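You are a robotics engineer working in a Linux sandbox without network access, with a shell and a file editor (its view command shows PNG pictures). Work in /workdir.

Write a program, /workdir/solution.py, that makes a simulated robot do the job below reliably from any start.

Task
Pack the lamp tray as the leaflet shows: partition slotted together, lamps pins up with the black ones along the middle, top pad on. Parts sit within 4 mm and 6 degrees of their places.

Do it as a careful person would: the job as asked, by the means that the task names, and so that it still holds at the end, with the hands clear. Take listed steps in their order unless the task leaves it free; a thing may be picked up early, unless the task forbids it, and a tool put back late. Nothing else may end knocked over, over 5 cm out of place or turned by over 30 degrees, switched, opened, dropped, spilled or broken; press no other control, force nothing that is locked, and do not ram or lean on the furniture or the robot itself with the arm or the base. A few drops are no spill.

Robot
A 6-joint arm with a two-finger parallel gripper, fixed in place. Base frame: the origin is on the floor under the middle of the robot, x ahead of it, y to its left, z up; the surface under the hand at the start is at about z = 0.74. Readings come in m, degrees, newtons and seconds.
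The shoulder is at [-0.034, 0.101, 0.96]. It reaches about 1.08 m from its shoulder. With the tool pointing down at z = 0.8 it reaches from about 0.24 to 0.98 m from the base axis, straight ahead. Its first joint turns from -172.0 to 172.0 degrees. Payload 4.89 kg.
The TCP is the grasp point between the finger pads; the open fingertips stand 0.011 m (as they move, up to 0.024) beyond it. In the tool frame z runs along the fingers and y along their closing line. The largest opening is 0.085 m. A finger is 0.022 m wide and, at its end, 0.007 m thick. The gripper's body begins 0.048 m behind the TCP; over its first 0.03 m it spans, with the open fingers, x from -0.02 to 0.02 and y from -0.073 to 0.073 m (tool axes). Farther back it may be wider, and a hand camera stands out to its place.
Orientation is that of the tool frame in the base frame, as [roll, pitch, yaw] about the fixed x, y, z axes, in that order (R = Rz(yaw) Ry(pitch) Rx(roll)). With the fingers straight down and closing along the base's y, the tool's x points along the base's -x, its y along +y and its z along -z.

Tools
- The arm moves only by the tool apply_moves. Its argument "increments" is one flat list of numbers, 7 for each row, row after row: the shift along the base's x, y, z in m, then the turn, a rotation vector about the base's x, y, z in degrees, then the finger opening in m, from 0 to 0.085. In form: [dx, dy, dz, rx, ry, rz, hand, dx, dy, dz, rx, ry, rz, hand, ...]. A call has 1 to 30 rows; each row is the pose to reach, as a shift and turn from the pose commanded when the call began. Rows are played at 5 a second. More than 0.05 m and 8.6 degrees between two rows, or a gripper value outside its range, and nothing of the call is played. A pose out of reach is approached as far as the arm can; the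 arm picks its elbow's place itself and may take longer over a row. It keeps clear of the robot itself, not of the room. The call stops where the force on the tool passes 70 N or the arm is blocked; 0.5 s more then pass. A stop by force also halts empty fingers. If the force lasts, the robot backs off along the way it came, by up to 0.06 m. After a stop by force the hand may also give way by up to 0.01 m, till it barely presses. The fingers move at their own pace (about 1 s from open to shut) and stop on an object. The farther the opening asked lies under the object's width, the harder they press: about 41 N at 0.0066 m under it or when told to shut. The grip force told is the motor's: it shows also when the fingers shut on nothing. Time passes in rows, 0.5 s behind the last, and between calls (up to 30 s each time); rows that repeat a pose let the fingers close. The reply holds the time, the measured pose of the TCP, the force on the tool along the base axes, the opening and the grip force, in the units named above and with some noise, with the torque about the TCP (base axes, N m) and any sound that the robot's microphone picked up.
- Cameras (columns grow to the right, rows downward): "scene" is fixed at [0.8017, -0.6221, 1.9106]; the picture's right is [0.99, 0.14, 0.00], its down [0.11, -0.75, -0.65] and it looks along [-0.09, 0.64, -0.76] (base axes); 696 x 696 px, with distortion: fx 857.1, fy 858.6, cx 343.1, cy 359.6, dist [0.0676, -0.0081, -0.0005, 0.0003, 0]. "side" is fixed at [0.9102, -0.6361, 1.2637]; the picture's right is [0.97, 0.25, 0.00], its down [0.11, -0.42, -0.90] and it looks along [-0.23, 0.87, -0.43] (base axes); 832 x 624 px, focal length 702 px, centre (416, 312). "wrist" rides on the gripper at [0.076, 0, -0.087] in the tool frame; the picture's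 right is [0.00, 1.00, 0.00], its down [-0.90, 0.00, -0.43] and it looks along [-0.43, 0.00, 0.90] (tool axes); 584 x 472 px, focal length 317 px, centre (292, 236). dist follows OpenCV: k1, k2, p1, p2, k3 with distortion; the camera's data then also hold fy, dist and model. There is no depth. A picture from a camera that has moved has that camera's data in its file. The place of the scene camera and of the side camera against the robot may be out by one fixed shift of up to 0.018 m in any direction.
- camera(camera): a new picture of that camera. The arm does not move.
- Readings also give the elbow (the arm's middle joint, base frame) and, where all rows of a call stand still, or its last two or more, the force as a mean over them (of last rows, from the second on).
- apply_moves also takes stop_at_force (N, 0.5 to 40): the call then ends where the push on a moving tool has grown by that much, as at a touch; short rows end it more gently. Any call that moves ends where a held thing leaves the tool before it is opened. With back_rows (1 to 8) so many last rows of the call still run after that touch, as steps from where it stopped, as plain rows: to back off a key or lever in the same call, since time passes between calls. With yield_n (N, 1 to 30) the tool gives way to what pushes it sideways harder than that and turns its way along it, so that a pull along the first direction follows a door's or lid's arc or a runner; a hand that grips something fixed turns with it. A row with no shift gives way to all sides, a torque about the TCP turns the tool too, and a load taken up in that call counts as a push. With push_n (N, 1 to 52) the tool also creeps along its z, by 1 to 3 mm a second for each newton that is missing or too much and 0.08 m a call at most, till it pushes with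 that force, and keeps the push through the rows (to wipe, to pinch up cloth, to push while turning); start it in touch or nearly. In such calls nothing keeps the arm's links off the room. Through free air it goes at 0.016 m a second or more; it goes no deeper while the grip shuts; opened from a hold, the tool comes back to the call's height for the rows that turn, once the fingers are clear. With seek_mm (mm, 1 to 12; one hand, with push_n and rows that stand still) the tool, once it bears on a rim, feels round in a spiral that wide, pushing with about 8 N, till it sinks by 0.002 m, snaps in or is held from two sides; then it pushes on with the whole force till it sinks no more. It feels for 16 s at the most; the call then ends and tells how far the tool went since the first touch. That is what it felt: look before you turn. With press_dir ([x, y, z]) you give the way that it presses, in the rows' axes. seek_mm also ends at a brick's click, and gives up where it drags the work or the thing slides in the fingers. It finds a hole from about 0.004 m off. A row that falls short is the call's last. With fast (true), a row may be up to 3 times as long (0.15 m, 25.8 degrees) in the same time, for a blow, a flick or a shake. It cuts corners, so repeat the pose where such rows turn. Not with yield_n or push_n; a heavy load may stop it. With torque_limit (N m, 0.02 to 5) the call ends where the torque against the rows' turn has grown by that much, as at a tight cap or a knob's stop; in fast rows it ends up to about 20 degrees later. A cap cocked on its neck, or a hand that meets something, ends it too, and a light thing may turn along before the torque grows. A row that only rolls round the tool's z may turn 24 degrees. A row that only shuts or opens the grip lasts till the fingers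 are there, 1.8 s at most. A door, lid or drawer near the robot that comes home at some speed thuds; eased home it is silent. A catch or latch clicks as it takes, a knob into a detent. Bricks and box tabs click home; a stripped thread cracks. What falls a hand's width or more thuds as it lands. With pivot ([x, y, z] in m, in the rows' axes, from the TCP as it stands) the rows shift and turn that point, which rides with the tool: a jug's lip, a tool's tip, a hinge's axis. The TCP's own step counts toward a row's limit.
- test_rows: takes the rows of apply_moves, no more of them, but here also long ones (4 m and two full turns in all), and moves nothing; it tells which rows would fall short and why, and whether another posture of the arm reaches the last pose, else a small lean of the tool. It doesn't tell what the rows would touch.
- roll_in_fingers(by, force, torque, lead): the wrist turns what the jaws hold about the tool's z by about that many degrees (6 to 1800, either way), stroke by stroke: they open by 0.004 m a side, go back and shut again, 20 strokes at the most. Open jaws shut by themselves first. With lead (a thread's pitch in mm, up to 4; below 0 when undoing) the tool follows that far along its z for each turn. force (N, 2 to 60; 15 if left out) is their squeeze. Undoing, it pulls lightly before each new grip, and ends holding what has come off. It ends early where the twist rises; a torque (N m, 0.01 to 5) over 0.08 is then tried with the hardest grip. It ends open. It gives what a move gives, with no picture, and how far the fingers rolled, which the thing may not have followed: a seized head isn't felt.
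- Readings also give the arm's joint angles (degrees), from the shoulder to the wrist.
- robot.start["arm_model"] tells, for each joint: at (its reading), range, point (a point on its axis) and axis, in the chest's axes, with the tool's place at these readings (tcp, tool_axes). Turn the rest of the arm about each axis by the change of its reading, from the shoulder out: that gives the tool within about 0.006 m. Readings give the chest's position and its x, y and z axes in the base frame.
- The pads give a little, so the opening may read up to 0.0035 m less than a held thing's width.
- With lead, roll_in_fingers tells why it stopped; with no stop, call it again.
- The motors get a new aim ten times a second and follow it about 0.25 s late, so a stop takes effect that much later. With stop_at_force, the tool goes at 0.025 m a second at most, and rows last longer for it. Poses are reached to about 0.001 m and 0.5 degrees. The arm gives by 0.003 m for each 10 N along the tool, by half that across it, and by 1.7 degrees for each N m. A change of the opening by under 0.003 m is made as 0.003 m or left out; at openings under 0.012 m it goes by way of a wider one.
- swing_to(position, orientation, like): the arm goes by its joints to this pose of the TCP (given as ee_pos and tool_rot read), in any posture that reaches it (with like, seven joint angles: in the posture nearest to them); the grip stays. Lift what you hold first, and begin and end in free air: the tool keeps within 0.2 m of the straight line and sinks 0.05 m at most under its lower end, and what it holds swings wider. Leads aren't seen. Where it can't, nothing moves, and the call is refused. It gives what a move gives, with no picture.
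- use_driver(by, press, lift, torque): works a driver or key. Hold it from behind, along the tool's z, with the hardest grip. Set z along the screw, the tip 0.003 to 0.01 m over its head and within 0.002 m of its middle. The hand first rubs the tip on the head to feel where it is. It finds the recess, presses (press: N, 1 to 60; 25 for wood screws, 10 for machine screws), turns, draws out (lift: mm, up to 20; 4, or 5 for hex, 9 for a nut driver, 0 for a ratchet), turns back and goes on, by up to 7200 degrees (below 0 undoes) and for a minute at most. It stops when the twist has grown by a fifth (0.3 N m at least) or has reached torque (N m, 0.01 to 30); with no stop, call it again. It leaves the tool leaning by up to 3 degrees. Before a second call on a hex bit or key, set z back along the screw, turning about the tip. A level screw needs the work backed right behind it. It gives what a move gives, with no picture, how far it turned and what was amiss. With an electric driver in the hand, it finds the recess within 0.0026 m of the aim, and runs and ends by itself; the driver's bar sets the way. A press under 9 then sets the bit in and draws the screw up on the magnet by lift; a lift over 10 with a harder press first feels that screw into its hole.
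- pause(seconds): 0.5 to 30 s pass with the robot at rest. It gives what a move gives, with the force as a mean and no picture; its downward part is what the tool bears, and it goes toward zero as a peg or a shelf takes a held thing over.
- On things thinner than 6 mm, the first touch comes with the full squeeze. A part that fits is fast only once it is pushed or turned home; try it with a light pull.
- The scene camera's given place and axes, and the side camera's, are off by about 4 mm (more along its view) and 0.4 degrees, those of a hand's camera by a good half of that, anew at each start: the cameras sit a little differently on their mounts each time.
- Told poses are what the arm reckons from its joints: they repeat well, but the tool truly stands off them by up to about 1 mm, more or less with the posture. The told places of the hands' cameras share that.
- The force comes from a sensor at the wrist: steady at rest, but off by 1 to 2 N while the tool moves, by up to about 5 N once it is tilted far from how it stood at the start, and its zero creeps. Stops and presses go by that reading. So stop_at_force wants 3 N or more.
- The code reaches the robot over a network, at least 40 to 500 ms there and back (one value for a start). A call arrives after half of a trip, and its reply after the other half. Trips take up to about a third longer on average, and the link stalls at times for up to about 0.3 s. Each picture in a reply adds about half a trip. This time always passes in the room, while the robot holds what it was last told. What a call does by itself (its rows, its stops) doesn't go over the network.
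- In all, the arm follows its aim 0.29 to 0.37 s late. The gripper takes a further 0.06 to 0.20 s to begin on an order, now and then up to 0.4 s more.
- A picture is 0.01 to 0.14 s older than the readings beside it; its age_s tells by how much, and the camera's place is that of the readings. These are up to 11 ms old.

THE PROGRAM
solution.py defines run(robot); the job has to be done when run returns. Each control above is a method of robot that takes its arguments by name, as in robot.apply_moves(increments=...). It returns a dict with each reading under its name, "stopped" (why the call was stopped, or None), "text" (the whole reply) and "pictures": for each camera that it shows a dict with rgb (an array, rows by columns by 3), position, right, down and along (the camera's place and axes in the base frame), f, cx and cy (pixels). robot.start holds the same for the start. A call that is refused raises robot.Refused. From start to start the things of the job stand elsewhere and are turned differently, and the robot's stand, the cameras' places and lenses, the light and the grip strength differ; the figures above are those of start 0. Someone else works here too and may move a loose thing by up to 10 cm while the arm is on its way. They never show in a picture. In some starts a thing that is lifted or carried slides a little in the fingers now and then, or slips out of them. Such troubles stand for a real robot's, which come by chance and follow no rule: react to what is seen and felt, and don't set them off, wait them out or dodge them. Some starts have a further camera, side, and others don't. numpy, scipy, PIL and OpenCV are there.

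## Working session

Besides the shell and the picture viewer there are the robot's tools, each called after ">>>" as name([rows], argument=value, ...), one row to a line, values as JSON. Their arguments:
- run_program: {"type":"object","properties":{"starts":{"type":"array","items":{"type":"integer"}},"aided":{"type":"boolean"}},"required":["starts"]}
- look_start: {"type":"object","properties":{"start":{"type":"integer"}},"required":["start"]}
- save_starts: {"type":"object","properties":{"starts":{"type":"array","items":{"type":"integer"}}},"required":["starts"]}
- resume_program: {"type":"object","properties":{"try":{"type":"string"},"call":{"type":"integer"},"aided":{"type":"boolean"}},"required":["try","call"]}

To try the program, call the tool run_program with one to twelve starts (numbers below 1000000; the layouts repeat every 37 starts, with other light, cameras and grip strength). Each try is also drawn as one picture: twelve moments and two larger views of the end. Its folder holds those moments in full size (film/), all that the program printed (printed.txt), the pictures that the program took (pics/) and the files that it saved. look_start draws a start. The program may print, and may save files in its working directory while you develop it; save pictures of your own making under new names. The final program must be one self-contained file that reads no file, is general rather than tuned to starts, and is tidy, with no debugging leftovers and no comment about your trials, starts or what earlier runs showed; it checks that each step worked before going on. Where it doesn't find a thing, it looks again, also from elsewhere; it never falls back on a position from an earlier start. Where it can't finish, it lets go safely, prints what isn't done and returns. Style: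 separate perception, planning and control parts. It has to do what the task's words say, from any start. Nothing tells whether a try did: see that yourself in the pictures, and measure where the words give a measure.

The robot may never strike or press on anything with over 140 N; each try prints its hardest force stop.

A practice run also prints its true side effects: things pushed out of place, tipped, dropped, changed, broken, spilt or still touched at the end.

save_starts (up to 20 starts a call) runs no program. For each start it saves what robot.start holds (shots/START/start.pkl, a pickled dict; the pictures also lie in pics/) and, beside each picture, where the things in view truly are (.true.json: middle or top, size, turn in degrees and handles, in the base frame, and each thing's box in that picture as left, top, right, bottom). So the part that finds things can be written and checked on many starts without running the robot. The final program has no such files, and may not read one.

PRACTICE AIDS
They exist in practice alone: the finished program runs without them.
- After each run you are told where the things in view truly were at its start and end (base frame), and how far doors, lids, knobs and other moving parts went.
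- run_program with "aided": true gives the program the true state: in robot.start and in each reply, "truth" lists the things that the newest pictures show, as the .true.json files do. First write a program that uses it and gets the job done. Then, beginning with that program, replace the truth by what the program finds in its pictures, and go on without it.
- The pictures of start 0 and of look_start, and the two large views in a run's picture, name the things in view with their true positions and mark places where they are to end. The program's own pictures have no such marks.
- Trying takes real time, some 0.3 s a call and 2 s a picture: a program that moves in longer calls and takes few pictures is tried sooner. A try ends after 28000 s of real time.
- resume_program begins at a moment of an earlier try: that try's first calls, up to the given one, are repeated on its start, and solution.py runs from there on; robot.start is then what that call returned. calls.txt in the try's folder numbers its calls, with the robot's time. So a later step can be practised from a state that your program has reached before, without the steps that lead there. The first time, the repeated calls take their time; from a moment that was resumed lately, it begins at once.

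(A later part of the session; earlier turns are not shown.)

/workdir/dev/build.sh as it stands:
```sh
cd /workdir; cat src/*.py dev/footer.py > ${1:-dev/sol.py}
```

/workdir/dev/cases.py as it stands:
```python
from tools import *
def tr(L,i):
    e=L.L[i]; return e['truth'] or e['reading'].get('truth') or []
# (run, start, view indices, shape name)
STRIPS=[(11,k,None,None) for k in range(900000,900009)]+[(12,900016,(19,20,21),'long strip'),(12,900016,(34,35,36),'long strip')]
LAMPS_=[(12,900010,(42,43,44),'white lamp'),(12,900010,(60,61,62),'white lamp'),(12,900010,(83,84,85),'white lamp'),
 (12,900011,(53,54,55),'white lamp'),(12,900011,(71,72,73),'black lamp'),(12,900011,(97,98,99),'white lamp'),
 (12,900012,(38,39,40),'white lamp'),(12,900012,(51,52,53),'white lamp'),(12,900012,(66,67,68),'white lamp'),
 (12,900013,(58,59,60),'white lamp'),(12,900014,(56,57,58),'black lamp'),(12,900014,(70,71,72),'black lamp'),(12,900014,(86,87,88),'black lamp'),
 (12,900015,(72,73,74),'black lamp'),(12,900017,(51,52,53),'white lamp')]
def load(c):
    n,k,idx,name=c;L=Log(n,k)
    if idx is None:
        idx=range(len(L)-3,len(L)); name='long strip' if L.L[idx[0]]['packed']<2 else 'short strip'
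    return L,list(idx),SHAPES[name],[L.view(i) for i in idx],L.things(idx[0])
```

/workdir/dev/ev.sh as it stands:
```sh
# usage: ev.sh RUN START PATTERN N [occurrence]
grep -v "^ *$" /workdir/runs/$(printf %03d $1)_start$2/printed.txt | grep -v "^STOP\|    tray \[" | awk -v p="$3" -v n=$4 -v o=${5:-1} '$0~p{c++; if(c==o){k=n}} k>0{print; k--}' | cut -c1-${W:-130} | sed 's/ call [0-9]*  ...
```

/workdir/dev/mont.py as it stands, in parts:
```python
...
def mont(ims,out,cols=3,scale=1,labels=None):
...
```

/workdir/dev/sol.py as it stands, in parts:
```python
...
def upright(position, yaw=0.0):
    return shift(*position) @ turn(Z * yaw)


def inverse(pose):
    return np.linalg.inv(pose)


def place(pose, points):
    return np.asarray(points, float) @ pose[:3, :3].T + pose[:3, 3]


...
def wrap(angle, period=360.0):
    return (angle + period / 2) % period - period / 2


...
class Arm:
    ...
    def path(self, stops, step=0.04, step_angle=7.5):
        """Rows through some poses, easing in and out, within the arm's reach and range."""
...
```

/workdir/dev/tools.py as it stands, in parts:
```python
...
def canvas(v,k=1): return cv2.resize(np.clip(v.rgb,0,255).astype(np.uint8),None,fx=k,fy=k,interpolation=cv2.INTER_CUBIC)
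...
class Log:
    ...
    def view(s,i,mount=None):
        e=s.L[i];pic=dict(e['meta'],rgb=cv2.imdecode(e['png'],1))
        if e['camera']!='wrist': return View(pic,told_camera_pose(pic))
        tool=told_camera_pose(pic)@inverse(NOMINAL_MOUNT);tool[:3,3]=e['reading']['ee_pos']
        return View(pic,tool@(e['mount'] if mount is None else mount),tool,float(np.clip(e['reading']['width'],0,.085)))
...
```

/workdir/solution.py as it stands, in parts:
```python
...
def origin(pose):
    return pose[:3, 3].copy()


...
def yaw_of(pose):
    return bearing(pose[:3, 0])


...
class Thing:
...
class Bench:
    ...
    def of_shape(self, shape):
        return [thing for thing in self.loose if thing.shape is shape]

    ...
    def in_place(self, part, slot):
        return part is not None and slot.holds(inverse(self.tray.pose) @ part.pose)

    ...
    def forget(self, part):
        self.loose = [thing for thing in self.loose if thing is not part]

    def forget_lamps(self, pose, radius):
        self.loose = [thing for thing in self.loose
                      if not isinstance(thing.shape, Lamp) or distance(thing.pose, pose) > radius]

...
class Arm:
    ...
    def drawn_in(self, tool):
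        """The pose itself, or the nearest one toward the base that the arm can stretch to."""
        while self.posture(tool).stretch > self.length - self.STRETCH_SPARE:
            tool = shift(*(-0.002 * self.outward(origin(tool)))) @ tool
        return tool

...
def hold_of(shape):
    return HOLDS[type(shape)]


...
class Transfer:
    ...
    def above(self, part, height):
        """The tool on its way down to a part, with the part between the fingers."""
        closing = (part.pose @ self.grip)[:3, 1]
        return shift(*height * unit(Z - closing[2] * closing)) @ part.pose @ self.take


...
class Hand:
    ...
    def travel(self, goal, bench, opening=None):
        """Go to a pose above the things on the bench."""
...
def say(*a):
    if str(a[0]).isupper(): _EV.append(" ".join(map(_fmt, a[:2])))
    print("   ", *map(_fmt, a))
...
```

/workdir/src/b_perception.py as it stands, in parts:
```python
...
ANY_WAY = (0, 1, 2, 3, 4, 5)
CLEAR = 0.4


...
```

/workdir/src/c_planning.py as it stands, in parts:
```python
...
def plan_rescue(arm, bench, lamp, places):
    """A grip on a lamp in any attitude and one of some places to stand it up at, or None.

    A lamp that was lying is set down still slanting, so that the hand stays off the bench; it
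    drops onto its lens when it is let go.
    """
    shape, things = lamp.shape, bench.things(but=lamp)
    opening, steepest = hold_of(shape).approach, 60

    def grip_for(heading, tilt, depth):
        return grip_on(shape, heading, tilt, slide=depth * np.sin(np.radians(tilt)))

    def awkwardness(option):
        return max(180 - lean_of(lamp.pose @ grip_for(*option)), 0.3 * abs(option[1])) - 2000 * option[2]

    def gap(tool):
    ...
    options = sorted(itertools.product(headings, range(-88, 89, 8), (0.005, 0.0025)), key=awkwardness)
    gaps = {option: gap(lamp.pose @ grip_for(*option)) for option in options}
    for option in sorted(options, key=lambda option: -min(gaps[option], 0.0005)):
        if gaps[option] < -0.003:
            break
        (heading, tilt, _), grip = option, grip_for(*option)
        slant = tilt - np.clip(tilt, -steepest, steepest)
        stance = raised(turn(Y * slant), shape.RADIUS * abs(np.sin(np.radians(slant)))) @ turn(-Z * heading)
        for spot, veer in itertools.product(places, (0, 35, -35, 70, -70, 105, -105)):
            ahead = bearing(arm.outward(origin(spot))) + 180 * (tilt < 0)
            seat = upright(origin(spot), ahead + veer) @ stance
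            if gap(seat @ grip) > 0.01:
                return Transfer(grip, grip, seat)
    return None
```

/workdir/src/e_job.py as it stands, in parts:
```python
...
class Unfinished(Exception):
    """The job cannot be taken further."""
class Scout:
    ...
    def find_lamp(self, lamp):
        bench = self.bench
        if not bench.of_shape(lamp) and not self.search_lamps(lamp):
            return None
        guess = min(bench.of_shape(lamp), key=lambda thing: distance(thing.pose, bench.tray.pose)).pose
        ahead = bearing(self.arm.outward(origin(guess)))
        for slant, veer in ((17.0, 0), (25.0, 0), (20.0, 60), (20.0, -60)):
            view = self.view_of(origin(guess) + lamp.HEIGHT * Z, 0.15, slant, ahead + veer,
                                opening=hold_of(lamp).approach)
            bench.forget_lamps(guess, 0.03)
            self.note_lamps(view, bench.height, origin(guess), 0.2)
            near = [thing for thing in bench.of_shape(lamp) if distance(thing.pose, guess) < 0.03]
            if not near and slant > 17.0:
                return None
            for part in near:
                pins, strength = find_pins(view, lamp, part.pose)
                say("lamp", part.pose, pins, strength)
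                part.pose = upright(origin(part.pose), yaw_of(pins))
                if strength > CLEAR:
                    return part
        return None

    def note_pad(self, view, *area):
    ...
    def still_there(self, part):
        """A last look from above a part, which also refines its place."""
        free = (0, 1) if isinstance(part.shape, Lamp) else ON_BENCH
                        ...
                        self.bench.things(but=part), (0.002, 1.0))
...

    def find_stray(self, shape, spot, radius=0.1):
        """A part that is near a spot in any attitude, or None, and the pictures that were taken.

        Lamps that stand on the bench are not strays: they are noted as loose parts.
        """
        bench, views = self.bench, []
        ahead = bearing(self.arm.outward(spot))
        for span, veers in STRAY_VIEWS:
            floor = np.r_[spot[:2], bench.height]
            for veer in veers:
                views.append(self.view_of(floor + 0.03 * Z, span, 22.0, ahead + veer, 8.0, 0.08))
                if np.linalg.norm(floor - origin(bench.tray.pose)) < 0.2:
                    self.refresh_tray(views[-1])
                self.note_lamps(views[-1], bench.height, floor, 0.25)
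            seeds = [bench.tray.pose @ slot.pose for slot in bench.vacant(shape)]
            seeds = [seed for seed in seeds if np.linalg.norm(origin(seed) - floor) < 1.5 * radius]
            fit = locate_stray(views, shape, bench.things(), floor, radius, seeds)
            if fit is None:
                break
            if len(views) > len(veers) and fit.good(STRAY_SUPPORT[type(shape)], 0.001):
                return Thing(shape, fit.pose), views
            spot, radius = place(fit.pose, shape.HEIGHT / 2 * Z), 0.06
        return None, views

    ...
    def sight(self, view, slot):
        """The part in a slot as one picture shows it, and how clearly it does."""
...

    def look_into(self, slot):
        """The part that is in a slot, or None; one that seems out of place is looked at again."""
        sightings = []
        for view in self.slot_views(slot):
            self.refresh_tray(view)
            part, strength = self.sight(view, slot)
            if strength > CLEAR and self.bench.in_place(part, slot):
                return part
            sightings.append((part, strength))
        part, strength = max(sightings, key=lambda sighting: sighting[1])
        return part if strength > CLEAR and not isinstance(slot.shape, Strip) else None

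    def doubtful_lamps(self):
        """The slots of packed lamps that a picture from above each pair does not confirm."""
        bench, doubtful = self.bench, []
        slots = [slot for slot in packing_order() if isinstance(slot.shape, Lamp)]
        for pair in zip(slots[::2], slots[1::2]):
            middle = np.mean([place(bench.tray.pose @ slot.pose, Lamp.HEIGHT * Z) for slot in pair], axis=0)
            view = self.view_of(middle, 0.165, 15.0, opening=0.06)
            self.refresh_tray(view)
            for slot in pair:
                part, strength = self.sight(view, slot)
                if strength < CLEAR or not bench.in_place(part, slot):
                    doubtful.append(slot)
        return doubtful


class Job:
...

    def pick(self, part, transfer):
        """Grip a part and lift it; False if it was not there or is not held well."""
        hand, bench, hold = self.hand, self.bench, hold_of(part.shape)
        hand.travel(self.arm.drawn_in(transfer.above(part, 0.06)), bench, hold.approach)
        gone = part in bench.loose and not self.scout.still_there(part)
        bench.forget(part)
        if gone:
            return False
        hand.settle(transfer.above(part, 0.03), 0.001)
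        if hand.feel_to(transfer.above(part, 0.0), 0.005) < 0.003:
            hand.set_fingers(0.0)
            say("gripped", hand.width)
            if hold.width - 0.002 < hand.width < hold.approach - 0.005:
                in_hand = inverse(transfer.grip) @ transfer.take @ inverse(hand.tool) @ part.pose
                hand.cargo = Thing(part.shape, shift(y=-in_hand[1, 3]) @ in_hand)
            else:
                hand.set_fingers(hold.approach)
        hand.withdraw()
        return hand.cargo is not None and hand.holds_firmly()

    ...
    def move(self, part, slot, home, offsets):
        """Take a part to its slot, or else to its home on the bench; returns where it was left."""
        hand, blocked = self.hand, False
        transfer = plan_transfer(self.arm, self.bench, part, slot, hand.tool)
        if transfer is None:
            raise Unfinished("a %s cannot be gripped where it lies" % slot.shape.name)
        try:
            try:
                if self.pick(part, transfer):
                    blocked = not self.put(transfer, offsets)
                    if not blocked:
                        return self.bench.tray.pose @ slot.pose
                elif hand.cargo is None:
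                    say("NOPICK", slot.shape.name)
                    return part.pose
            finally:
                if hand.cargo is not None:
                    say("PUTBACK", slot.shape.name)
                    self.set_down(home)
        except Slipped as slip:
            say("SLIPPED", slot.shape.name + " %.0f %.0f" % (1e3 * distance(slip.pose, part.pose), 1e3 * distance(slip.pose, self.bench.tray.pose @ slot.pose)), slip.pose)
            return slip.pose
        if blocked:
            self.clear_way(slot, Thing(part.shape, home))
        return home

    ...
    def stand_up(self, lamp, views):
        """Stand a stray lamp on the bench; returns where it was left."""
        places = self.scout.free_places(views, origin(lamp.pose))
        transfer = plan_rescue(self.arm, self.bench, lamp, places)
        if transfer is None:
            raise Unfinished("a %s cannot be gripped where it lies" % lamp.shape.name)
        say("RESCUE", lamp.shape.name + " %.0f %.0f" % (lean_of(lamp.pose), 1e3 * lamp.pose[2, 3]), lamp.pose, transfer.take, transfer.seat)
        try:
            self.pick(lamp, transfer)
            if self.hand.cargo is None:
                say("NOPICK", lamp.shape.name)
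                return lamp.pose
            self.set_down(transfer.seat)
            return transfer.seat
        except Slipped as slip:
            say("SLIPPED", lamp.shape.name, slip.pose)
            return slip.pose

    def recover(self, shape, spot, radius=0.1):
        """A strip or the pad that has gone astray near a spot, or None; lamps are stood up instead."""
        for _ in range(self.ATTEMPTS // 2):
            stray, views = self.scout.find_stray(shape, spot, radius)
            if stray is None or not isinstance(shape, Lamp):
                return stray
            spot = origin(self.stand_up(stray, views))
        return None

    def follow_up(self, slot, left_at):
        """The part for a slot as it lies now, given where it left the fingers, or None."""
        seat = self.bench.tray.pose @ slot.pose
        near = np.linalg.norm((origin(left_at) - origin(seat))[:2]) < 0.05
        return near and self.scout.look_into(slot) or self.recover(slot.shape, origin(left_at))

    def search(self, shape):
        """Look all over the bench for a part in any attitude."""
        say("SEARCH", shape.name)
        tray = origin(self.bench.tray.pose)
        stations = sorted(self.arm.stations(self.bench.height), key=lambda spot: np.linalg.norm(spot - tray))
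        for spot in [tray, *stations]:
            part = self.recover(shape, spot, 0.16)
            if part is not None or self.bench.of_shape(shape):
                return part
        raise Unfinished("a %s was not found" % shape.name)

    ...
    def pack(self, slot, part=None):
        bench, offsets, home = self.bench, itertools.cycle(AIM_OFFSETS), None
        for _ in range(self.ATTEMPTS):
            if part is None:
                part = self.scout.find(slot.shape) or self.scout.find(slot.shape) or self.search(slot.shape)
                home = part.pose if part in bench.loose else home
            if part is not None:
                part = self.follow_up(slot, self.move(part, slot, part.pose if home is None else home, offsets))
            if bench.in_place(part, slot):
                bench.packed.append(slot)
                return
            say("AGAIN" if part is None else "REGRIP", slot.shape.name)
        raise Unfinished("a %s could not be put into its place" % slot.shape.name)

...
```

```bash
cd /workdir && sed -i 's/opening, steepest = hold_of(shape).approach, 60/opening, steepest = hold_of(shape).approach, 56/; s/(0, 35, -35, 70, -70, 105, -105)/(0, 35, -35, 70, -70, 105, -105, 140, -140)/' src/c_planning.py; grep -v "^ *$" runs/013_start900024/printed.txt | grep -v "^STOP" | grep -B32 -A75 -m1 DOUBT | cut -c1-110 | sed 's/ call [0-9]* wrist t [0-9.]*//' | awk '/^PIC/{printf "%s ",$2; next}{print}' | head -75
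```

```text
    gripped 0.0221
126     tray [0.3 0.0 0.0 | 0.0 0.0 -0.0] 0.9746 0.0001
    lowered 0.0056 (0.6000 -0.3000 0.5000) (0.0500 0.0700 0.0100)
    SHORT 6
127     tray [-0.1 0.1 0.0 | 0.0 0.0 0.1] 0.9873 0.0000
    packed white lamp [0.8 -0.7 0.0 | 0.0 0.0 3.0] 0.4888
128     tray [-0.4 0.1 0.0 | 0.0 0.0 -0.0] 0.9895 0.0000
    packed white lamp [-0.5 -0.2 0.0 | 0.0 0.0 177.0] 0.3811
    packed white lamp [1.0 -0.2 0.0 | 0.0 0.0 177.0] 0.4902
129     tray [0.4 -0.0 0.0 | 0.0 0.0 0.0] 1.0000 0.0001
    packed white lamp [0.8 -0.5 0.0 | 0.0 0.0 2.0] 0.5606
    packed white lamp [0.5 0.8 0.0 | 0.0 0.0 0.0] 0.4546
130     tray [-0.4 -0.2 0.0 | 0.0 0.0 0.0] 0.9954 0.0000
    packed black lamp [0.3 -1.5 0.0 | 0.0 0.0 3.0] 0.7685
    packed black lamp [0.3 -0.5 0.0 | 0.0 0.0 -0.0] 0.8451
131     tray [0.4 -0.2 0.0 | 0.0 0.0 -0.0] 0.9897 0.0000
    packed black lamp [2.0 -0.8 0.0 | 0.0 0.0 0.0] 0.7362
    packed black lamp [-0.0 0.5 0.0 | 0.0 0.0 0.0] 0.8561
132     tray [0.3 0.2 0.0 | 0.0 0.0 -0.1] 0.9447 0.0000
    packed white lamp [0.8 -0.8 0.0 | 0.0 0.0 -0.0] 0.4907
    packed white lamp [0.2 -0.5 0.0 | 0.0 0.0 -0.0] 0.3951
133     tray [-0.3 0.2 0.0 | 0.0 0.0 0.0] 1.0000 0.0000
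    packed white lamp [0.2 0.3 0.0 | 0.0 0.0 3.0] 0.5277
    packed white lamp [0.5 0.0 0.0 | 0.0 0.0 3.0] 0.3668
    DOUBT white lamp
134     tray [-0.3 -0.1 0.0 | 0.0 0.0 -0.0] 1.0000 0.0000
    packed white lamp [-0.5 -0.3 0.0 | 0.0 0.0 -0.0] 0.4586
    DOUBT white lamp
135     tray [0.5 0.0 0.0 | 0.0 0.0 0.0] 0.9390 0.0000
    packed white lamp [1.0 -0.5 0.0 | 0.0 0.0 0.0] 0.6174
    DOUBT white lamp
136     tray [-0.1 0.1 0.0 | 0.0 0.0 0.0] 0.7911 0.0000
    packed white lamp [0.5 -0.8 0.0 | 0.0 0.0 3.0] 0.5024
137 138     pad Fit([1106.5 45.7 739.6 | 0.0 0.0 134.9] 1.00 0.05mm)
139     pad Fit([1106.4 45.8 739.6 | 0.0 0.0 135.0] 1.00 0.03mm)
140     above [-0.1 -0.2 0.0 | 0.0 0.0 0.0] 1.0000 0.0000
    gripped 0.0109
    INJECT top pad 7 [0.94792104 0.04757372 0.97612861]
    SLIPPED top pad 237 223 [971.7 42.3 934.0 | -40.5 26.1 154.8]
141     tray [-0.1 -0.0 0.0 | 0.0 0.0 -0.0] 0.7533 0.0001
142     tray [0.0 0.1 0.0 | 0.0 0.0 0.2] 0.6085 0.0001
143     tray [-0.2 0.2 0.0 | 0.0 0.0 -0.2] 0.7905 0.0001
    stray top pad 3 0 Fit([997.5 25.5 775.9 | 9.1 -3.2 156.8] 0.96 0.05mm) 178.4410
144     tray [-0.4 -0.4 0.0 | 0.0 0.0 -0.0] 0.5000 0.0002
145     tray [-0.2 -0.8 0.0 | 0.0 0.0 -0.1] 0.6071 0.0001
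146     tray [0.2 0.4 0.0 | 0.0 0.0 0.2] 0.3690 0.0002
    stray top pad 6 0 Fit([997.3 25.7 776.0 | 9.2 -3.2 156.7] 0.95 0.02mm) 214.3113
    REGRIP top pad
    gripped 0.0088
147     in hand [-0.1 1.4 4.4 | 1.0 -0.8 -0.4] 0.9474 0.0001
148     in hand [1.2 -1.7 4.0 | 0.2 -0.1 -0.3] 0.5134 0.0001
    tray [0.0 0.0 0.0 | 0.0 0.0 0.0] 0.0000 1.0000
    LOSTTRAY
149     tray [0.5 0.2 0.0 | 0.0 0.0 0.0] 1.0000 0.0001
    lowered 0.0114 (0.9000 0.0000 1.2000) (-0.1900 0.0300 0.0200)
    SHORT 11
150     in hand [-1.2 1.7 -4.0 | -0.2 0.1 0.3] 0.9662 0.0001
151     in hand [-0.1 0.0 -0.0 | -0.0 0.2 0.0] 0.9398 0.0001
    tray [0.0 0.3 0.0 | 0.0 0.0 -0.0] 1.0000 0.0000
    lowered 0.0003 (1.1000 -0.3000 0.7000) (0.0200 0.1600 0.0000)
152     tray [-0.0 -0.2 0.0 | 0.0 0.0 0.1] 0.9786 0.0000
    packed top pad [0.6 0.1 -0.7 | -0.2 -0.0 -0.2] 1.0000
The tray is packed.
SUMMARY packed 18 events ['INJECT white lamp', 'SLIPPED white lamp 127 237', 'AGAIN white lamp', 'INJECT white
cpu 92.814572637 calls 639 pics 153
```

```bash
cd /workdir && python3 - <<'E'
import glob,re,numpy as np
for col in ('white','black'):
    ok=[];bad=[]
    for f in glob.glob('runs/01*/printed.txt'):
        for m in re.finditer(r'packed %s lamp \[(\S+) (\S+) (\S+) \| \S+ \S+ (\S+)\] (\S+)'%col,open(f).read()):
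            x,y,z,a,s=map(float,m.groups());a=(a+90)%180-90
            (ok if np.hypot(x,y)<3 and abs(a)<4.01 else bad).append((s,round(np.hypot(x,y),1),a))
    print(col,len(ok),np.percentile([o[0] for o in ok],[0,1,5,25,50]).round(2),'yaw',np.percentile([abs(o[2]) for o in ok],[50,90,99]),sorted((round(b[0],2),float(b[1]),b[2]) for b in bad))
ok=[]
for f in glob.glob('runs/01*/printed.txt'):
    ok+=[float(x) for x in re.findall(r'    lamp \[.*\] (\S+)',open(f).read())]
print(len(ok),np.percentile(ok,[0,1,5,25,50]).round(2))
E
```

```text
white 194 [0.12 0.29 0.35 0.46 0.53] yaw [0. 3. 3.] [(0.04, 2.9, -43.0), (0.04, 3.5, 60.0), (0.04, 3.8, 78.0), (0.04, 3.9, 53.0), (0.04, 4.3, -49.0), (0.04, 4.3, -33.0), (0.04, 4.8, 49.0), (0.05, 1.8, -67.0), (0.05, 3.7, -67.0), (0.05, 4.0, 46.0), (0.05, 4.0, 87.0), (0.05, 4.3, 58.0), (0.05, 4.5, 9.0), (0.05, 4.7, 69.0), (0.05, 5.0, -44.0), (0.05, 5.1, -15.0), (0.05, 5.3, 17.0), (0.05, 5.7, -79.0), (0.06, 2.5, 60.0), (0.06, 2.8, -63.0), (0.06, 4.0, 69.0), (0.06, 4.1, -20.0), (0.06, 4.2, -17.0), (0.06, 4.3, 9.0), (0.06, 4.7, -58.0), (0.06, 4.8, -9.0), (0.06, 5.0, 73.0), (0.06, 5.0, 87.0), (0.06, 5.1, 2.0), (0.06, 5.7, -15.0), (0.07, 4.1, -87.0), (0.07, 4.1, 49.0), (0.07, 4.2, -30.0), (0.07, 4.4, -81.0), (0.07, 4.6, -6.0), (0.07, 4.6, 60.0), (0.07, 5.0, 66.0), (0.07, 5.1, 60.0), (0.07, 5.3, 0.0), (0.07, 5.5, -85.0), (0.07, 5.7, -87.0), (0.07, 5.7, -8.0), (0.08, 4.0, -18.0), (0.08, 4.0, 75.0), (0.08, 4.9, 76.0), (0.08, 5.1, -26.0), (0.08, 5.1, 2.0), (0.08, 5.3, 70.0), (0.09, 3.2, 3.0), (0.09, 4.1, -73.0), (0.09, 4.9, -44.0), (0.09, 5.5, 64.0), (0.1, 1.5, 24.0), (0.1, 2.5, 42.0), (0.1, 2.6, 85.0), (0.1, 3.0, -41.0), (0.1, 3.2, 58.0), (0.1, 3.4, -57.0), (0.1, 3.6, 0.0), (0.1, 3.7, -18.0), (0.1, 4.0, 69.0), (0.1, 5.1, 87.0), (0.1, 5.3, 23.0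), (0.11, 2.4, -90.0), (0.11, 3.4, 32.0), (0.11, 3.6, 6.0), (0.11, 4.1, -41.0), (0.11, 4.2, 37.0), (0.11, 4.3, 63.0), (0.11, 5.0, 37.0), (0.11, 5.7, 2.0), (0.11, 5.7, 3.0), (0.12, 1.4, 33.0), (0.12, 2.8, 60.0), (0.12, 4.9, 37.0), (0.12, 5.3, 0.0), (0.12, 5.7, -42.0), (0.13, 2.8, -90.0), (0.13, 2.9, -60.0), (0.13, 3.3, -90.0), (0.13, 3.9, -44.0), (0.13, 3.9, 0.0), (0.13, 4.0, -90.0), (0.13, 4.1, -58.0), (0.13, 4.1, 53.0), (0.13, 4.3, -90.0), (0.13, 4.9, -27.0), (0.14, 1.4, 26.0), (0.14, 2.8, 18.0), (0.14, 3.6, -90.0), (0.14, 3.9, -53.0), (0.14, 4.5, -64.0), (0.15, 3.5, 2.0), (0.15, 4.3, -88.0), (0.15, 5.3, -90.0), (0.17, 5.4, -90.0), (0.18, 4.0, -53.0), (0.19, 2.7, 49.0), (0.19, 3.5, -82.0), (0.21, 4.9, 60.0), (0.23, 5.2, 53.0), (0.26, 3.5, -41.0), (0.27, 4.0, -45.0), (0.28, 1.5, 36.0), (0.29, 1.0, 6.0), (0.3, 4.1, -40.0), (0.33, 1.5, -6.0), (0.33, 2.7, -46.0), (0.35, 0.6, -11.0), (0.42, 0.7, 6.0), (0.42, 1.1, -5.0), (0.45, 1.7, -49.0), (0.46, 1.7, -49.0), (0.67, 1.3, 5.0), (0.67, 2.3, -49.0), (0.68, 0.8, 6.0), (0.7, 0.9, 6.0)]
black 92 [0.69 0.69 0.74 0.78 0.8 ] yaw [0. 3. 3.] [(0.08, 2.8, 87.0), (0.08, 3.0, -37.0), (0.08, 3.8, 3.0), (0.08, 3.9, 17.0), (0.08, 5.0, 60.0), (0.09, 2.8, 63.0), (0.09, 4.0, 75.0), (0.09, 4.1, 0.0), (0.1, 2.5, 79.0), (0.1, 3.9, 37.0), (0.11, 2.7, -45.0), (0.11, 3.8, -50.0), (0.11, 4.6, -3.0), (0.11, 5.1, -90.0), (0.12, 5.0, -90.0), (0.13, 3.1, -27.0), (0.13, 5.3, 87.0), (0.14, 2.2, -57.0), (0.14, 5.2, 32.0), (0.15, 1.5, -53.0), (0.15, 3.2, -90.0), (0.15, 3.2, 87.0), (0.15, 4.1, -60.0), (0.15, 4.6, 60.0), (0.16, 3.3, -90.0), (0.16, 4.2, -3.0), (0.18, 2.6, -37.0), (0.2, 4.7, 87.0)]
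303 [0.22 0.25 0.34 0.56 0.7 ]
```

```bash
cd /workdir/dev && cat > t29.py <<'E'
from cases import *
import os
E=[];Pp=[]
for d in sorted(glob.glob('/workdir/runs/0*')):
    n=int(os.path.basename(d)[:3]);k=d.split('start')[-1]
    if n<9 or not os.path.exists(d+'/log.pkl'): continue
    L=Log(n,k)
    idx=[i for i in range(len(L)) if L.L[i]['packed']==17 and tr(L,i)]
    if not idx: continue
    seen={}
    for i in idx:
        T=tr(L,i);tray=[t for t in T if 'tray' in t['name']]
        if not tray: continue
        tp=upright(tray[0]['centre'],tray[0]['yaw'])
        for t in T:
            if 'lamp' in t['name'] and 'tray' not in t['name'] and abs(t['centre'][2]-.773)<.003:
                q=place(inverse(tp),t['centre'])
                if abs(q[0])<.11 and abs(q[1])<.09: seen[(round(q[0]/.057-.5),round(q[1]/.057))]=(wrap(t['yaw']-tray[0]['yaw'],180),np.hypot(wrap(q[0]-.0285,.057),wrap(q[1],.057)))
    E+=[v[0] for v in seen.values()];Pp+=[v[1] for v in seen.values()]
print(len(E),np.unique(np.round(E),return_counts=True),np.percentile(Pp,[50,90,99,100]))
print(T[0],T[-1])
E
python3 t29.py
```

```text
100 (array([-3., -2., -1.,  0.,  1.,  2.,  3.]), array([ 1, 10, 22, 36, 19,  9,  3])) [0.0008 0.0015 0.002  0.002 ]
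{'name': 'lamp tray', 'centre': [0.742, 0.275, 0.764], 'size': [0.244, 0.175, 0.048], 'yaw': 58.0, 'tilt': 0, 'foot_top_z': [0.74, 0.788]} {'name': 'white spot lamp', 'centre': [0.805, 0.269, 0.773], 'size': [0.05, 0.05, 0.059], 'yaw': 60.0, 'tilt': 0, 'foot_top_z': [0.744, 0.803]}
```

```bash
cd /workdir && python3 - <<'E'
p='src/e_job.py';s=open(p).read()
def rep(a,b):
    global s
    assert s.count(a)==1,(a,s.count(a))
    s=s.replace(a,b)
rep("""        for slant, veer in ((17.0, 0), (25.0, 0), (20.0, 60), (20.0, -60)):
""","""        best, clearest = None, FAINT
        for slant, veer in ((17.0, 0), (25.0, 0), (20.0, 60), (20.0, -60)):
""")
rep("""                part.pose = upright(origin(part.pose), yaw_of(pins))
                if strength > CLEAR:
                    return part
        return None
""","""                if strength > clearest:
                    best, clearest = upright(origin(part.pose), yaw_of(pins)), strength
            if clearest > CLEAR:
                break
        if best is None:
            return None
        bench.forget_lamps(best, 0.04)
        bench.loose.append(Thing(lamp, best))
        return bench.loose[-1]
""")
rep("""            if strength > CLEAR and self.bench.in_place(part, slot):
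                return part
""","""            if self.confirms(slot, part, strength):
                return part
""")
rep("""            for slot in pair:
                part, strength = self.sight(view, slot)
                if strength < CLEAR or not bench.in_place(part, slot):
                    doubtful.append(slot)
""","""            doubtful += [slot for slot in pair if not self.confirms(slot, *self.sight(view, slot))]
""")
rep("""    def look_into(self, slot):
""","""    def confirms(self, slot, part, strength):
        \"\"\"Pins are faint against a white lamp, but they do not show in their very place by chance.\"\"\"
        return strength > (FAINT if isinstance(slot.shape, Lamp) else CLEAR) and self.bench.in_place(part, slot)

    def look_into(self, slot):
""")
rep("""        \"\"\"Grip a part and lift it; False if it was not there or is not held well.\"\"\"
        hand, bench, hold = self.hand, self.bench, hold_of(part.shape)
        hand.travel(self.arm.drawn_in(transfer.above(part, 0.06)), bench, hold.approach)
        gone = part in bench.loose and not self.scout.still_there(part)
        bench.forget(part)
        if gone:
            return False
        hand.settle""","""        \"\"\"Grip a part from above it and lift it; False if it is not held well.\"\"\"
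        hand, hold = self.hand, hold_of(part.shape)
        hand.settle""")
rep("""    def pick(self, part, transfer):
""","""    def approach(self, part, transfer):
        \"\"\"Go above a part; False if it is no longer where it stood.\"\"\"
        bench = self.bench
        self.hand.travel(self.arm.drawn_in(transfer.above(part, 0.06)), bench, hold_of(part.shape).approach)
        there = part not in bench.loose or self.scout.still_there(part)
        bench.forget(part)
        return there

    def pick(self, part, transfer):
""")
rep("""        \"\"\"Take a part to its slot, or else to its home on the bench; returns where it was left.\"\"\"
""","""        \"\"\"Take a part to its slot, or else to its home on the bench.

        Returns where it was left, or None if someone had moved it.
        \"\"\"
""")
rep("""            raise Unfinished("a %s cannot be gripped where it lies" % slot.shape.name)
        try:
""","""            raise Unfinished("a %s cannot be gripped where it lies" % slot.shape.name)
        if not self.approach(part, transfer):
            say("GONE", slot.shape.name)
            return None
        try:
""")
rep("""            self.pick(lamp, transfer)
""","""            self.approach(lamp, transfer)
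            self.pick(lamp, transfer)
""")
rep("def recover(self, shape, spot, radius=0.1):","def recover(self, shape, spot, radius=0.14):")
rep("def find_stray(self, shape, spot, radius=0.1):","def find_stray(self, shape, spot, radius):")
rep("""        return near and self.scout.look_into(slot) or self.recover(slot.shape, origin(left_at))
""","""        part = near and self.scout.look_into(slot) or self.recover(slot.shape, origin(left_at))
        if part is None and isinstance(slot.shape, Strip):
            return self.search(slot.shape)
        return part
""")
rep("""            if part is not None or self.bench.of_shape(shape):
""","""            if part is not None or isinstance(shape, Lamp) and self.bench.of_shape(shape):
""")
rep("""                part = self.follow_up(slot, self.move(part, slot, part.pose if home is None else home, offsets))
""","""                left_at = self.move(part, slot, part.pose if home is None else home, offsets)
                part = None if left_at is None else self.follow_up(slot, left_at)
""")
open(p,'w').write(s)
p='src/b_perception.py';s=open(p).read()
rep("CLEAR = 0.4\n","FAINT, CLEAR = 0.28, 0.4\n")
open(p,'w').write(s)
E
cat > dev/inject.json <<'E'
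{"slots": [[0,2],[1,3],[4],[0,3],[2,4]], "share":[0.0,0.4]}
E
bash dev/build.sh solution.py
```

```text
(no output)
```

>>> run_program(starts=[900030,900031,900032,900033,900034,900035], aided=true)

```text
start 900030: the program ran to its end; ended at 116 s after 48 calls; force stops 0; side effects: none; picture: runs/014_start900030/film.png
truly, at the start (base frame, m): lamp tray middle [0.732, 0.21, 0.764], turned -49.0 degrees; long partition strip middle [0.877, -0.04, 0.766], turned -33.0 degrees; long partition strip middle [0.895, -0.011, 0.766], turned -33.0 degrees; short partition strip middle [0.822, -0.126, 0.766], turned -33.0 degrees; short partition strip middle [0.84, -0.097, 0.766], turned -33.0 degrees; short partition strip middle [0.858, -0.068, 0.766], turned -33.0 degrees; white spot lamp middle [0.477, 0.205, 0.769], turned 18.0 degrees; white spot lamp middle [0.524, 0.277, 0.769], turned -123.0 degrees; white spot lamp middle [0.651, 0.076, 0.769], turned -110.0 degrees; white spot lamp middle [0.538, 0.437, 0.769], turned -63.0 degrees; black spot lamp middle [0.578, 0.334, 0.769], turned 155.0 degrees; black spot lamp middle [0.411, 0.308, 0.769], turned -19.0 degrees; black spot lamp middle [0.763, 0.383, 0.769], turned 135.0 degrees; black spot lamp middle [0.36, 0.395, 0.769], turned -46.0 degrees; white spot lamp middle [0.457, 0.408, 0.769], turned 135.0 degrees; white spot lamp middle [0.618, 0.505, 0.769], turned -159.0 degrees
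truly, at the end (base frame, m): lamp tray middle [0.732, 0.21, 0.764], turned -49.0 degrees; long partition strip middle [0.877, -0.04, 0.766], turned -33.0 degrees; long partition strip middle [0.834, 0.055, 0.776], turned -35.0 degrees; short partition strip middle [0.822, -0.126, 0.766], turned -33.0 degrees; short partition strip middle [0.84, -0.097, 0.766], turned -33.0 degrees; short partition strip middle [0.858, -0.068, 0.766], turned -33.0 degrees; white spot lamp middle [0.477, 0.205, 0.769], turned 18.0 degrees; white spot lamp middle [0.524, 0.277, 0.769], turned -123.0 degrees; white spot lamp middle [0.651, 0.076, 0.769], turned -110.0 degrees; white spot lamp middle [0.538, 0.437, 0.769], turned -63.0 degrees; black spot lamp middle [0.578, 0.334, 0.769], turned 155.0 degrees; black spot lamp middle [0.411, 0.308, 0.769], turned -19.0 degrees; black spot lamp middle [0.763, 0.383, 0.769], turned 135.0 degrees; black spot lamp middle [0.36, 0.395, 0.769], turned -46.0 degrees; white spot lamp middle [0.457, 0.408, 0.769], turned 135.0 degrees; white spot lamp middle [0.618, 0.505, 0.769], turned -159.0 degrees
                                                                                                                                                                                                                                                                                                                                                                                                                                                                                                                                                                                                                                                                                                                                                                                                                                                                                                                                                                                                                                                                                                                                                                                                                                                                                                      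                                                                                                                                                                                                                                                                                                                                                                                                                                                                                                                                                                                                                                                                                                                                                                                                                                                                                                                                                                                                                                                                                                                                                    
SUMMARY packed 0 events ['INJECT long strip', 'SLIPPED long strip 122 217', 'REGRIP long strip']
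cpu 22.372492784000002 calls 48 pics 20

start 900031: the program ran to its end; ended at 1085 s after 489 calls; force stops 0; side effects: none; picture: runs/014_start900031/film.png
truly, at the start (base frame, m): lamp tray middle [0.675, 0.081, 0.764], turned -32.0 degrees; long partition strip middle [0.936, -0.127, 0.766], turned -49.0 degrees; long partition strip middle [0.962, -0.105, 0.766], turned -49.0 degrees; short partition strip middle [0.86, -0.194, 0.766], turned -49.0 degrees; short partition strip middle [0.885, -0.172, 0.766], turned -49.0 degrees; short partition strip middle [0.911, -0.15, 0.766], turned -49.0 degrees; white spot lamp middle [0.442, 0.194, 0.769], turned -7.0 degrees; white spot lamp middle [0.381, 0.259, 0.769], turned -167.0 degrees; white spot lamp middle [0.551, 0.218, 0.769], turned -135.0 degrees; white spot lamp middle [0.633, 0.386, 0.769], turned -165.0 degrees; black spot lamp middle [0.42, 0.365, 0.769], turned -30.0 degrees; black spot lamp middle [0.577, 0.328, 0.769], turned -51.0 degrees; black spot lamp middle [0.734, 0.543, 0.769], turned -102.0 degrees; black spot lamp middle [0.693, 0.301, 0.769], turned -136.0 degrees; white spot lamp middle [0.479, 0.289, 0.769], turned 161.0 degrees; white spot lamp middle [0.477, 0.423, 0.769], turned -153.0 degrees
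truly, at the end (base frame, m): lamp tray middle [0.675, 0.081, 0.764], turned -32.0 degrees; long partition strip middle [0.661, 0.057, 0.762], turned 148.0 degrees; long partition strip middle [0.691, 0.105, 0.762], turned -32.0 degrees; short partition strip middle [0.725, 0.051, 0.762], turned 59.0 degrees; short partition strip middle [0.627, 0.111, 0.762], turned 58.0 degrees; short partition strip middle [0.676, 0.081, 0.762], turned 58.0 degrees; white spot lamp middle [0.718, -0.013, 0.773], turned -31.0 degrees; white spot lamp middle [0.67, 0.017, 0.773], turned 150.0 degrees; white spot lamp middle [0.573, 0.077, 0.773], turned 149.0 degrees; white spot lamp middle [0.68, 0.145, 0.773], turned 148.0 degrees; black spot lamp middle [0.747, 0.035, 0.773], turned -32.0 degrees; black spot lamp middle [0.652, 0.095, 0.773], turned -31.0 degrees; black spot lamp middle [0.699, 0.065, 0.773], turned -32.0 degrees; black spot lamp middle [0.602, 0.125, 0.773], turned 149.0 degrees; white spot lamp middle [0.62, 0.046, 0.773], turned 148.0 degrees; white spot lamp middle [0.73, 0.114, 0.773], turned 150.0 degrees
                                                                                                                                                                                                                                                                                                                                                                                                                                                                                                                                                                                                                                                                                                                                                                                                                                                                                                                                                                                                                                                                                                                                                                                                                                                                                                              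                                                                                                                                                                                                                                                                                                                                                                                                                                                                                                                                                                                                                                                                                                                                                                                                                                                                                                                                                                                                                                      
SUMMARY packed 18 events ['INJECT long strip', 'SLIPPED long strip 124 262', 'REGRIP long strip', 'INJECT short strip', 'SLIPPED short strip 89 394', 'REGRIP short strip', 'DOUBT white lamp', 'SHORT 7']
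cpu 47.084304615 calls 489 pics 114

start 900032: the program ran to its end; ended at 980 s after 461 calls; force stops 0; side effects: none; picture: runs/014_start900032/film.png
truly, at the start (base frame, m): lamp tray middle [0.716, 0.105, 0.764], turned -44.0 degrees; long partition strip middle [0.859, -0.172, 0.766], turned -43.0 degrees; long partition strip middle [0.883, -0.147, 0.766], turned -43.0 degrees; short partition strip middle [0.79, -0.246, 0.766], turned -43.0 degrees; short partition strip middle [0.813, -0.221, 0.766], turned -43.0 degrees; short partition strip middle [0.836, -0.196, 0.766], turned -43.0 degrees; white spot lamp middle [0.619, -0.059, 0.769], turned 88.0 degrees; white spot lamp middle [0.296, 0.293, 0.769], turned 95.0 degrees; white spot lamp middle [0.628, 0.267, 0.769], turned -163.0 degrees; white spot lamp middle [0.742, 0.474, 0.769], turned -50.0 degrees; black spot lamp middle [0.519, 0.237, 0.769], turned 62.0 degrees; black spot lamp middle [0.379, 0.254, 0.769], turned 0.0 degrees; black spot lamp middle [0.541, 0.064, 0.769], turned 118.0 degrees; black spot lamp middle [0.869, 0.178, 0.769], turned 26.0 degrees; white spot lamp middle [0.42, 0.167, 0.769], turned -114.0 degrees; white spot lamp middle [0.493, 0.379, 0.769], turned -141.0 degrees
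truly, at the end (base frame, m): lamp tray middle [0.716, 0.105, 0.764], turned -44.0 degrees; long partition strip middle [0.696, 0.085, 0.762], turned -44.0 degrees; long partition strip middle [0.736, 0.126, 0.762], turned -44.0 degrees; short partition strip middle [0.757, 0.066, 0.762], turned 46.0 degrees; short partition strip middle [0.675, 0.145, 0.762], turned 46.0 degrees; short partition strip middle [0.716, 0.105, 0.762], turned 46.0 degrees; white spot lamp middle [0.694, 0.206, 0.773], turned 134.0 degrees; white spot lamp middle [0.738, 0.004, 0.773], turned -45.0 degrees; white spot lamp middle [0.817, 0.086, 0.773], turned 135.0 degrees; white spot lamp middle [0.655, 0.085, 0.773], turned -44.0 degrees; black spot lamp middle [0.695, 0.125, 0.773], turned -42.0 degrees; black spot lamp middle [0.736, 0.085, 0.773], turned -44.0 degrees; black spot lamp middle [0.654, 0.165, 0.773], turned 135.0 degrees; black spot lamp middle [0.777, 0.046, 0.773], turned -45.0 degrees; white spot lamp middle [0.735, 0.167, 0.773], turned -43.0 degrees; white spot lamp middle [0.776, 0.127, 0.773], turned 136.0 degrees
                                                                                                                                                                                                                                                                                                                                                                                                                                                                                                                                                                                                                                                                                                                                                                                                                                                                                                                                                                                                                                                                                                                                                                                                                                                                                                           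                                                                                                                                                                                                                                                                                                                                                                                                                                                                                                                                                                                                                                                                                                                                                                                                                                                                                                                                                                                                                                                                                                                                    
SUMMARY packed 18 events ['INJECT short strip', 'SLIPPED short strip 96 296', 'REGRIP short strip', 'LOSTTRAY']
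cpu 38.210746756 calls 461 pics 105

start 900033: the program ran to its end; ended at 99 s after 46 calls; force stops 0; side effects: none; picture: runs/014_start900033/film.png
truly, at the start (base frame, m): lamp tray middle [0.707, 0.198, 0.764], turned -45.0 degrees; long partition strip middle [0.839, -0.088, 0.766], turned -51.0 degrees; long partition strip middle [0.866, -0.067, 0.766], turned -51.0 degrees; short partition strip middle [0.76, -0.152, 0.766], turned -51.0 degrees; short partition strip middle [0.786, -0.131, 0.766], turned -51.0 degrees; short partition strip middle [0.813, -0.11, 0.766], turned -51.0 degrees; white spot lamp middle [0.657, 0.036, 0.769], turned -163.0 degrees; white spot lamp middle [0.478, 0.341, 0.769], turned 5.0 degrees; white spot lamp middle [0.546, 0.16, 0.769], turned -111.0 degrees; white spot lamp middle [0.609, 0.416, 0.769], turned -172.0 degrees; black spot lamp middle [0.518, 0.076, 0.769], turned -143.0 degrees; black spot lamp middle [0.362, 0.363, 0.769], turned 16.0 degrees; black spot lamp middle [0.654, 0.567, 0.769], turned -105.0 degrees; black spot lamp middle [0.834, 0.292, 0.769], turned -96.0 degrees; white spot lamp middle [0.491, 0.229, 0.769], turned 176.0 degrees; white spot lamp middle [0.517, 0.506, 0.769], turned 41.0 degrees
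truly, at the end (base frame, m): lamp tray middle [0.707, 0.198, 0.764], turned -45.0 degrees; long partition strip middle [0.839, -0.088, 0.766], turned -51.0 degrees; long partition strip middle [0.845, 0.01, 0.766], turned -50.0 degrees; short partition strip middle [0.76, -0.152, 0.766], turned -51.0 degrees; short partition strip middle [0.786, -0.131, 0.766], turned -51.0 degrees; short partition strip middle [0.813, -0.11, 0.766], turned -51.0 degrees; white spot lamp middle [0.657, 0.036, 0.769], turned -163.0 degrees; white spot lamp middle [0.478, 0.341, 0.769], turned 5.0 degrees; white spot lamp middle [0.546, 0.16, 0.769], turned -111.0 degrees; white spot lamp middle [0.609, 0.416, 0.769], turned -172.0 degrees; black spot lamp middle [0.518, 0.076, 0.769], turned -143.0 degrees; black spot lamp middle [0.362, 0.363, 0.769], turned 16.0 degrees; black spot lamp middle [0.654, 0.567, 0.769], turned -105.0 degrees; black spot lamp middle [0.834, 0.292, 0.769], turned -96.0 degrees; white spot lamp middle [0.491, 0.229, 0.769], turned 176.0 degrees; white spot lamp middle [0.517, 0.506, 0.769], turned 41.0 degrees
                                                                                                                                                                                                                                                                                                                                                                                                                                                                                                                                                                                                                                                                                                                                                                                                                                                                                                                                                                                                                                                                                                                                                                                                                                                                                                       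                                                                                                                                                                                                                                                                                                                                                                                                                                                                                                                                                                                                                                                                                                                                                                                                                                                                                                                                                                                                                                                                                                                                                         
SUMMARY packed 0 events ['INJECT long strip', 'SLIPPED long strip 104 279', 'REGRIP long strip']
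cpu 18.761737028 calls 46 pics 20

start 900034: the program ran to its end; ended at 362 s after 153 calls; force stops 0; side effects: none; picture: runs/014_start900034/film.png
truly, at the start (base frame, m): lamp tray middle [0.625, 0.126, 0.764], turned -44.0 degrees; long partition strip middle [0.748, -0.135, 0.766], turned -39.0 degrees; long partition strip middle [0.77, -0.108, 0.766], turned -39.0 degrees; short partition strip middle [0.684, -0.214, 0.766], turned -39.0 degrees; short partition strip middle [0.706, -0.188, 0.766], turned -39.0 degrees; short partition strip middle [0.727, -0.161, 0.766], turned -39.0 degrees; white spot lamp middle [0.398, 0.116, 0.769], turned 115.0 degrees; white spot lamp middle [0.241, 0.267, 0.769], turned 91.0 degrees; white spot lamp middle [0.372, 0.248, 0.769], turned 43.0 degrees; white spot lamp middle [0.44, 0.331, 0.769], turned -138.0 degrees; black spot lamp middle [0.287, 0.192, 0.769], turned -122.0 degrees; black spot lamp middle [0.359, 0.373, 0.769], turned -3.0 degrees; black spot lamp middle [0.731, 0.231, 0.769], turned 81.0 degrees; black spot lamp middle [0.525, 0.29, 0.769], turned 85.0 degrees; white spot lamp middle [0.45, 0.049, 0.769], turned 5.0 degrees; white spot lamp middle [0.437, 0.209, 0.769], turned -27.0 degrees
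truly, at the end (base frame, m): lamp tray middle [0.624, 0.126, 0.764], turned -44.0 degrees; long partition strip middle [0.604, 0.105, 0.762], turned -44.0 degrees; long partition strip middle [0.644, 0.146, 0.762], turned -44.0 degrees; short partition strip middle [0.668, -0.1, 0.758], turned -9.0 degrees; short partition strip middle [0.583, 0.165, 0.762], turned 46.0 degrees; short partition strip middle [0.624, 0.126, 0.762], turned 46.0 degrees; white spot lamp middle [0.398, 0.116, 0.769], turned 115.0 degrees; white spot lamp middle [0.241, 0.267, 0.769], turned 91.0 degrees; white spot lamp middle [0.372, 0.248, 0.769], turned 43.0 degrees; white spot lamp middle [0.44, 0.331, 0.769], turned -138.0 degrees; black spot lamp middle [0.287, 0.192, 0.769], turned -122.0 degrees; black spot lamp middle [0.359, 0.373, 0.769], turned -3.0 degrees; black spot lamp middle [0.731, 0.231, 0.769], turned 81.0 degrees; black spot lamp middle [0.525, 0.29, 0.769], turned 85.0 degrees; white spot lamp middle [0.45, 0.049, 0.769], turned 5.0 degrees; white spot lamp middle [0.437, 0.209, 0.769], turned -27.0 degrees
                                                                                                                                                                                                                                                                                                                                                                                                                                                                                                                                                                                                                                                                                                                                                                                                                                                                                                                                                                                                                                                                                                                                                                                                                                                                                                                    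                                                                                                                                                                                                                                                                                                                                                                                                                                                                                                                                                                                                                                                                                                                                                                                                                                                                                                                                                                                                                                                             
SUMMARY packed 4 events ['INJECT short strip', 'SLIPPED short strip 105 266', 'REGRIP short strip', 'INJECT short strip', 'SLIPPED short strip 132 225', 'REGRIP short strip']
cpu 40.821502091 calls 153 pics 42

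start 900035: the program ran to its end; ended at 274 s after 112 calls; force stops 0; side effects: none; picture: runs/014_start900035/film.png
truly, at the start (base frame, m): lamp tray middle [0.619, 0.191, 0.764], turned -45.0 degrees; long partition strip middle [0.82, -0.097, 0.766], turned -45.0 degrees; long partition strip middle [0.845, -0.073, 0.766], turned -45.0 degrees; short partition strip middle [0.748, -0.168, 0.766], turned -45.0 degrees; short partition strip middle [0.772, -0.145, 0.766], turned -45.0 degrees; short partition strip middle [0.796, -0.121, 0.766], turned -45.0 degrees; white spot lamp middle [0.534, 0.036, 0.769], turned 148.0 degrees; white spot lamp middle [0.487, 0.095, 0.769], turned -37.0 degrees; white spot lamp middle [0.487, 0.325, 0.769], turned -137.0 degrees; white spot lamp middle [0.401, 0.302, 0.769], turned -125.0 degrees; black spot lamp middle [0.332, 0.249, 0.769], turned -81.0 degrees; black spot lamp middle [0.318, 0.408, 0.769], turned 13.0 degrees; black spot lamp middle [0.425, 0.163, 0.769], turned -166.0 degrees; black spot lamp middle [0.572, 0.54, 0.769], turned 124.0 degrees; white spot lamp middle [0.263, 0.314, 0.769], turned 23.0 degrees; white spot lamp middle [0.501, 0.477, 0.769], turned -160.0 degrees
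truly, at the end (base frame, m): lamp tray middle [0.618, 0.191, 0.764], turned -45.0 degrees; long partition strip middle [0.598, 0.171, 0.762], turned -45.0 degrees; long partition strip middle [0.638, 0.211, 0.762], turned -45.0 degrees; short partition strip middle [0.748, -0.168, 0.766], turned -45.0 degrees; short partition strip middle [0.772, -0.145, 0.766], turned -45.0 degrees; short partition strip middle [0.8, -0.095, 0.762], turned -41.0 degrees; white spot lamp middle [0.534, 0.036, 0.769], turned 148.0 degrees; white spot lamp middle [0.487, 0.095, 0.769], turned -37.0 degrees; white spot lamp middle [0.487, 0.325, 0.769], turned -137.0 degrees; white spot lamp middle [0.401, 0.302, 0.769], turned -125.0 degrees; black spot lamp middle [0.332, 0.249, 0.769], turned -81.0 degrees; black spot lamp middle [0.318, 0.408, 0.769], turned 13.0 degrees; black spot lamp middle [0.425, 0.163, 0.769], turned -166.0 degrees; black spot lamp middle [0.572, 0.54, 0.769], turned 124.0 degrees; white spot lamp middle [0.263, 0.314, 0.769], turned 23.0 degrees; white spot lamp middle [0.501, 0.477, 0.769], turned -160.0 degrees
                                                                                                                                                                                                                                                                                                                                                                                                                                                                                                                                                                                                                                                                                                                                                                                                                                                                                                                                                                                                                                                                                                                                                                                                                                                                                                      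                                                                                                                                                                                                                                                                                                                                                                                                                                                                                                                                                                                                                                                                                                                                                                                                                                                                                                                                                                                                                                                                               
SUMMARY packed 2 events ['INJECT long strip', 'SLIPPED long strip 157 240', 'REGRIP long strip', 'INJECT short strip', 'SLIPPED short strip 90 360', 'REGRIP short strip']
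cpu 32.440892964 calls 112 pics 34
```

```bash
cd /workdir && for k in 900030 900033 900034 900035; do grep -v "^ *$" runs/014_start$k/printed.txt | grep -B6 "^Stopped" | grep -v "tray \[" | cut -c1-120; done; cd dev; cat > t28.py <<'E'
from cases import *
ims=[]
for k in (900030,900033,900034,900035):
    L=Log(14,k);n=len(L)
    print([(t['centre'],t['yaw'],t['tilt']) for t in tr(L,n-1) if 'strip' in t['name']])
    ims+=[canvas(L.view(i)) for i in (n-3,n-2)]
mont(ims,'/workdir/v/a.png',4,.8)
E
python3 t28.py
```

```text
PIC 18 call 45 wrist t 95.7
PIC 19 call 47 wrist t 100.6
    stray long strip 6 0 Fit([844.1 70.4 777.4 | -22.3 -109.5 96.7] 0.89 0.06mm) 79.5983
    REGRIP long strip
Stopped: a long strip cannot be gripped where it lies. Not packed: long strip, long strip, short strip, short strip, sho
    stray long strip 3 0 Fit([830.5 -1.3 766.2 | 57.8 96.6 105.0] 0.94 0.11mm) 51.9938
PIC 17 call 41 wrist t 78.2
PIC 18 call 43 wrist t 83.2
PIC 19 call 45 wrist t 87.7
    stray long strip 6 0 Fit([830.5 -1.2 766.1 | 57.8 96.8 104.9] 0.93 0.07mm) 77.3740
    REGRIP long strip
Stopped: a long strip cannot be gripped where it lies. Not packed: long strip, long strip, short strip, short strip, sho
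    stray short strip 3 0 Fit([664.7 -117.7 760.1 | -96.9 -0.3 -15.2] 0.92 0.14mm) 35.6770
PIC 39 call 148 wrist t 336.5
PIC 40 call 150 wrist t 341.6
PIC 41 call 152 wrist t 346.6
    stray short strip 6 0 Fit([664.7 -117.8 760.0 | -96.3 -0.4 -15.1] 0.89 0.07mm) 52.0095
    REGRIP short strip
Stopped: a short strip cannot be gripped where it lies. Not packed: short strip, white lamp, white lamp, white lamp, whi
    stray short strip 3 0 Fit([788.6 -108.9 763.1 | 39.0 104.0 102.9] 0.93 0.12mm) 37.4027
PIC 31 call 107 wrist t 251.7
PIC 32 call 109 wrist t 257.0
PIC 33 call 111 wrist t 262.0
    stray short strip 6 0 Fit([788.6 -108.8 763.2 | 38.8 103.8 103.0] 0.92 0.07mm) 56.0217
    REGRIP short strip
Stopped: a short strip cannot be gripped where it lies. Not packed: short strip, short strip, short strip, white lamp, w
[([0.877, -0.04, 0.766], -33.0, 0), ([0.834, 0.055, 0.776], -35.0, 93), ([0.822, -0.126, 0.766], -33.0, 0), ([0.84, -0.097, 0.766], -33.0, 0), ([0.858, -0.068, 0.766], -33.0, 0)]
[([0.839, -0.088, 0.766], -51.0, 0), ([0.845, 0.01, 0.766], -50.0, 91), ([0.76, -0.152, 0.766], -51.0, 0), ([0.786, -0.131, 0.766], -51.0, 0), ([0.813, -0.11, 0.766], -51.0, 0)]
[([0.604, 0.105, 0.762], -44.0, 0), ([0.644, 0.146, 0.762], -44.0, 0), ([0.668, -0.1, 0.758], -9.0, 96), ([0.583, 0.165, 0.762], 46.0, 0), ([0.624, 0.126, 0.762], 46.0, 1)]
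[([0.598, 0.171, 0.762], -45.0, 0), ([0.638, 0.211, 0.762], -45.0, 0), ([0.748, -0.168, 0.766], -45.0, 0), ([0.772, -0.145, 0.766], -45.0, 0), ([0.8, -0.095, 0.762], -41.0, 90)]
```

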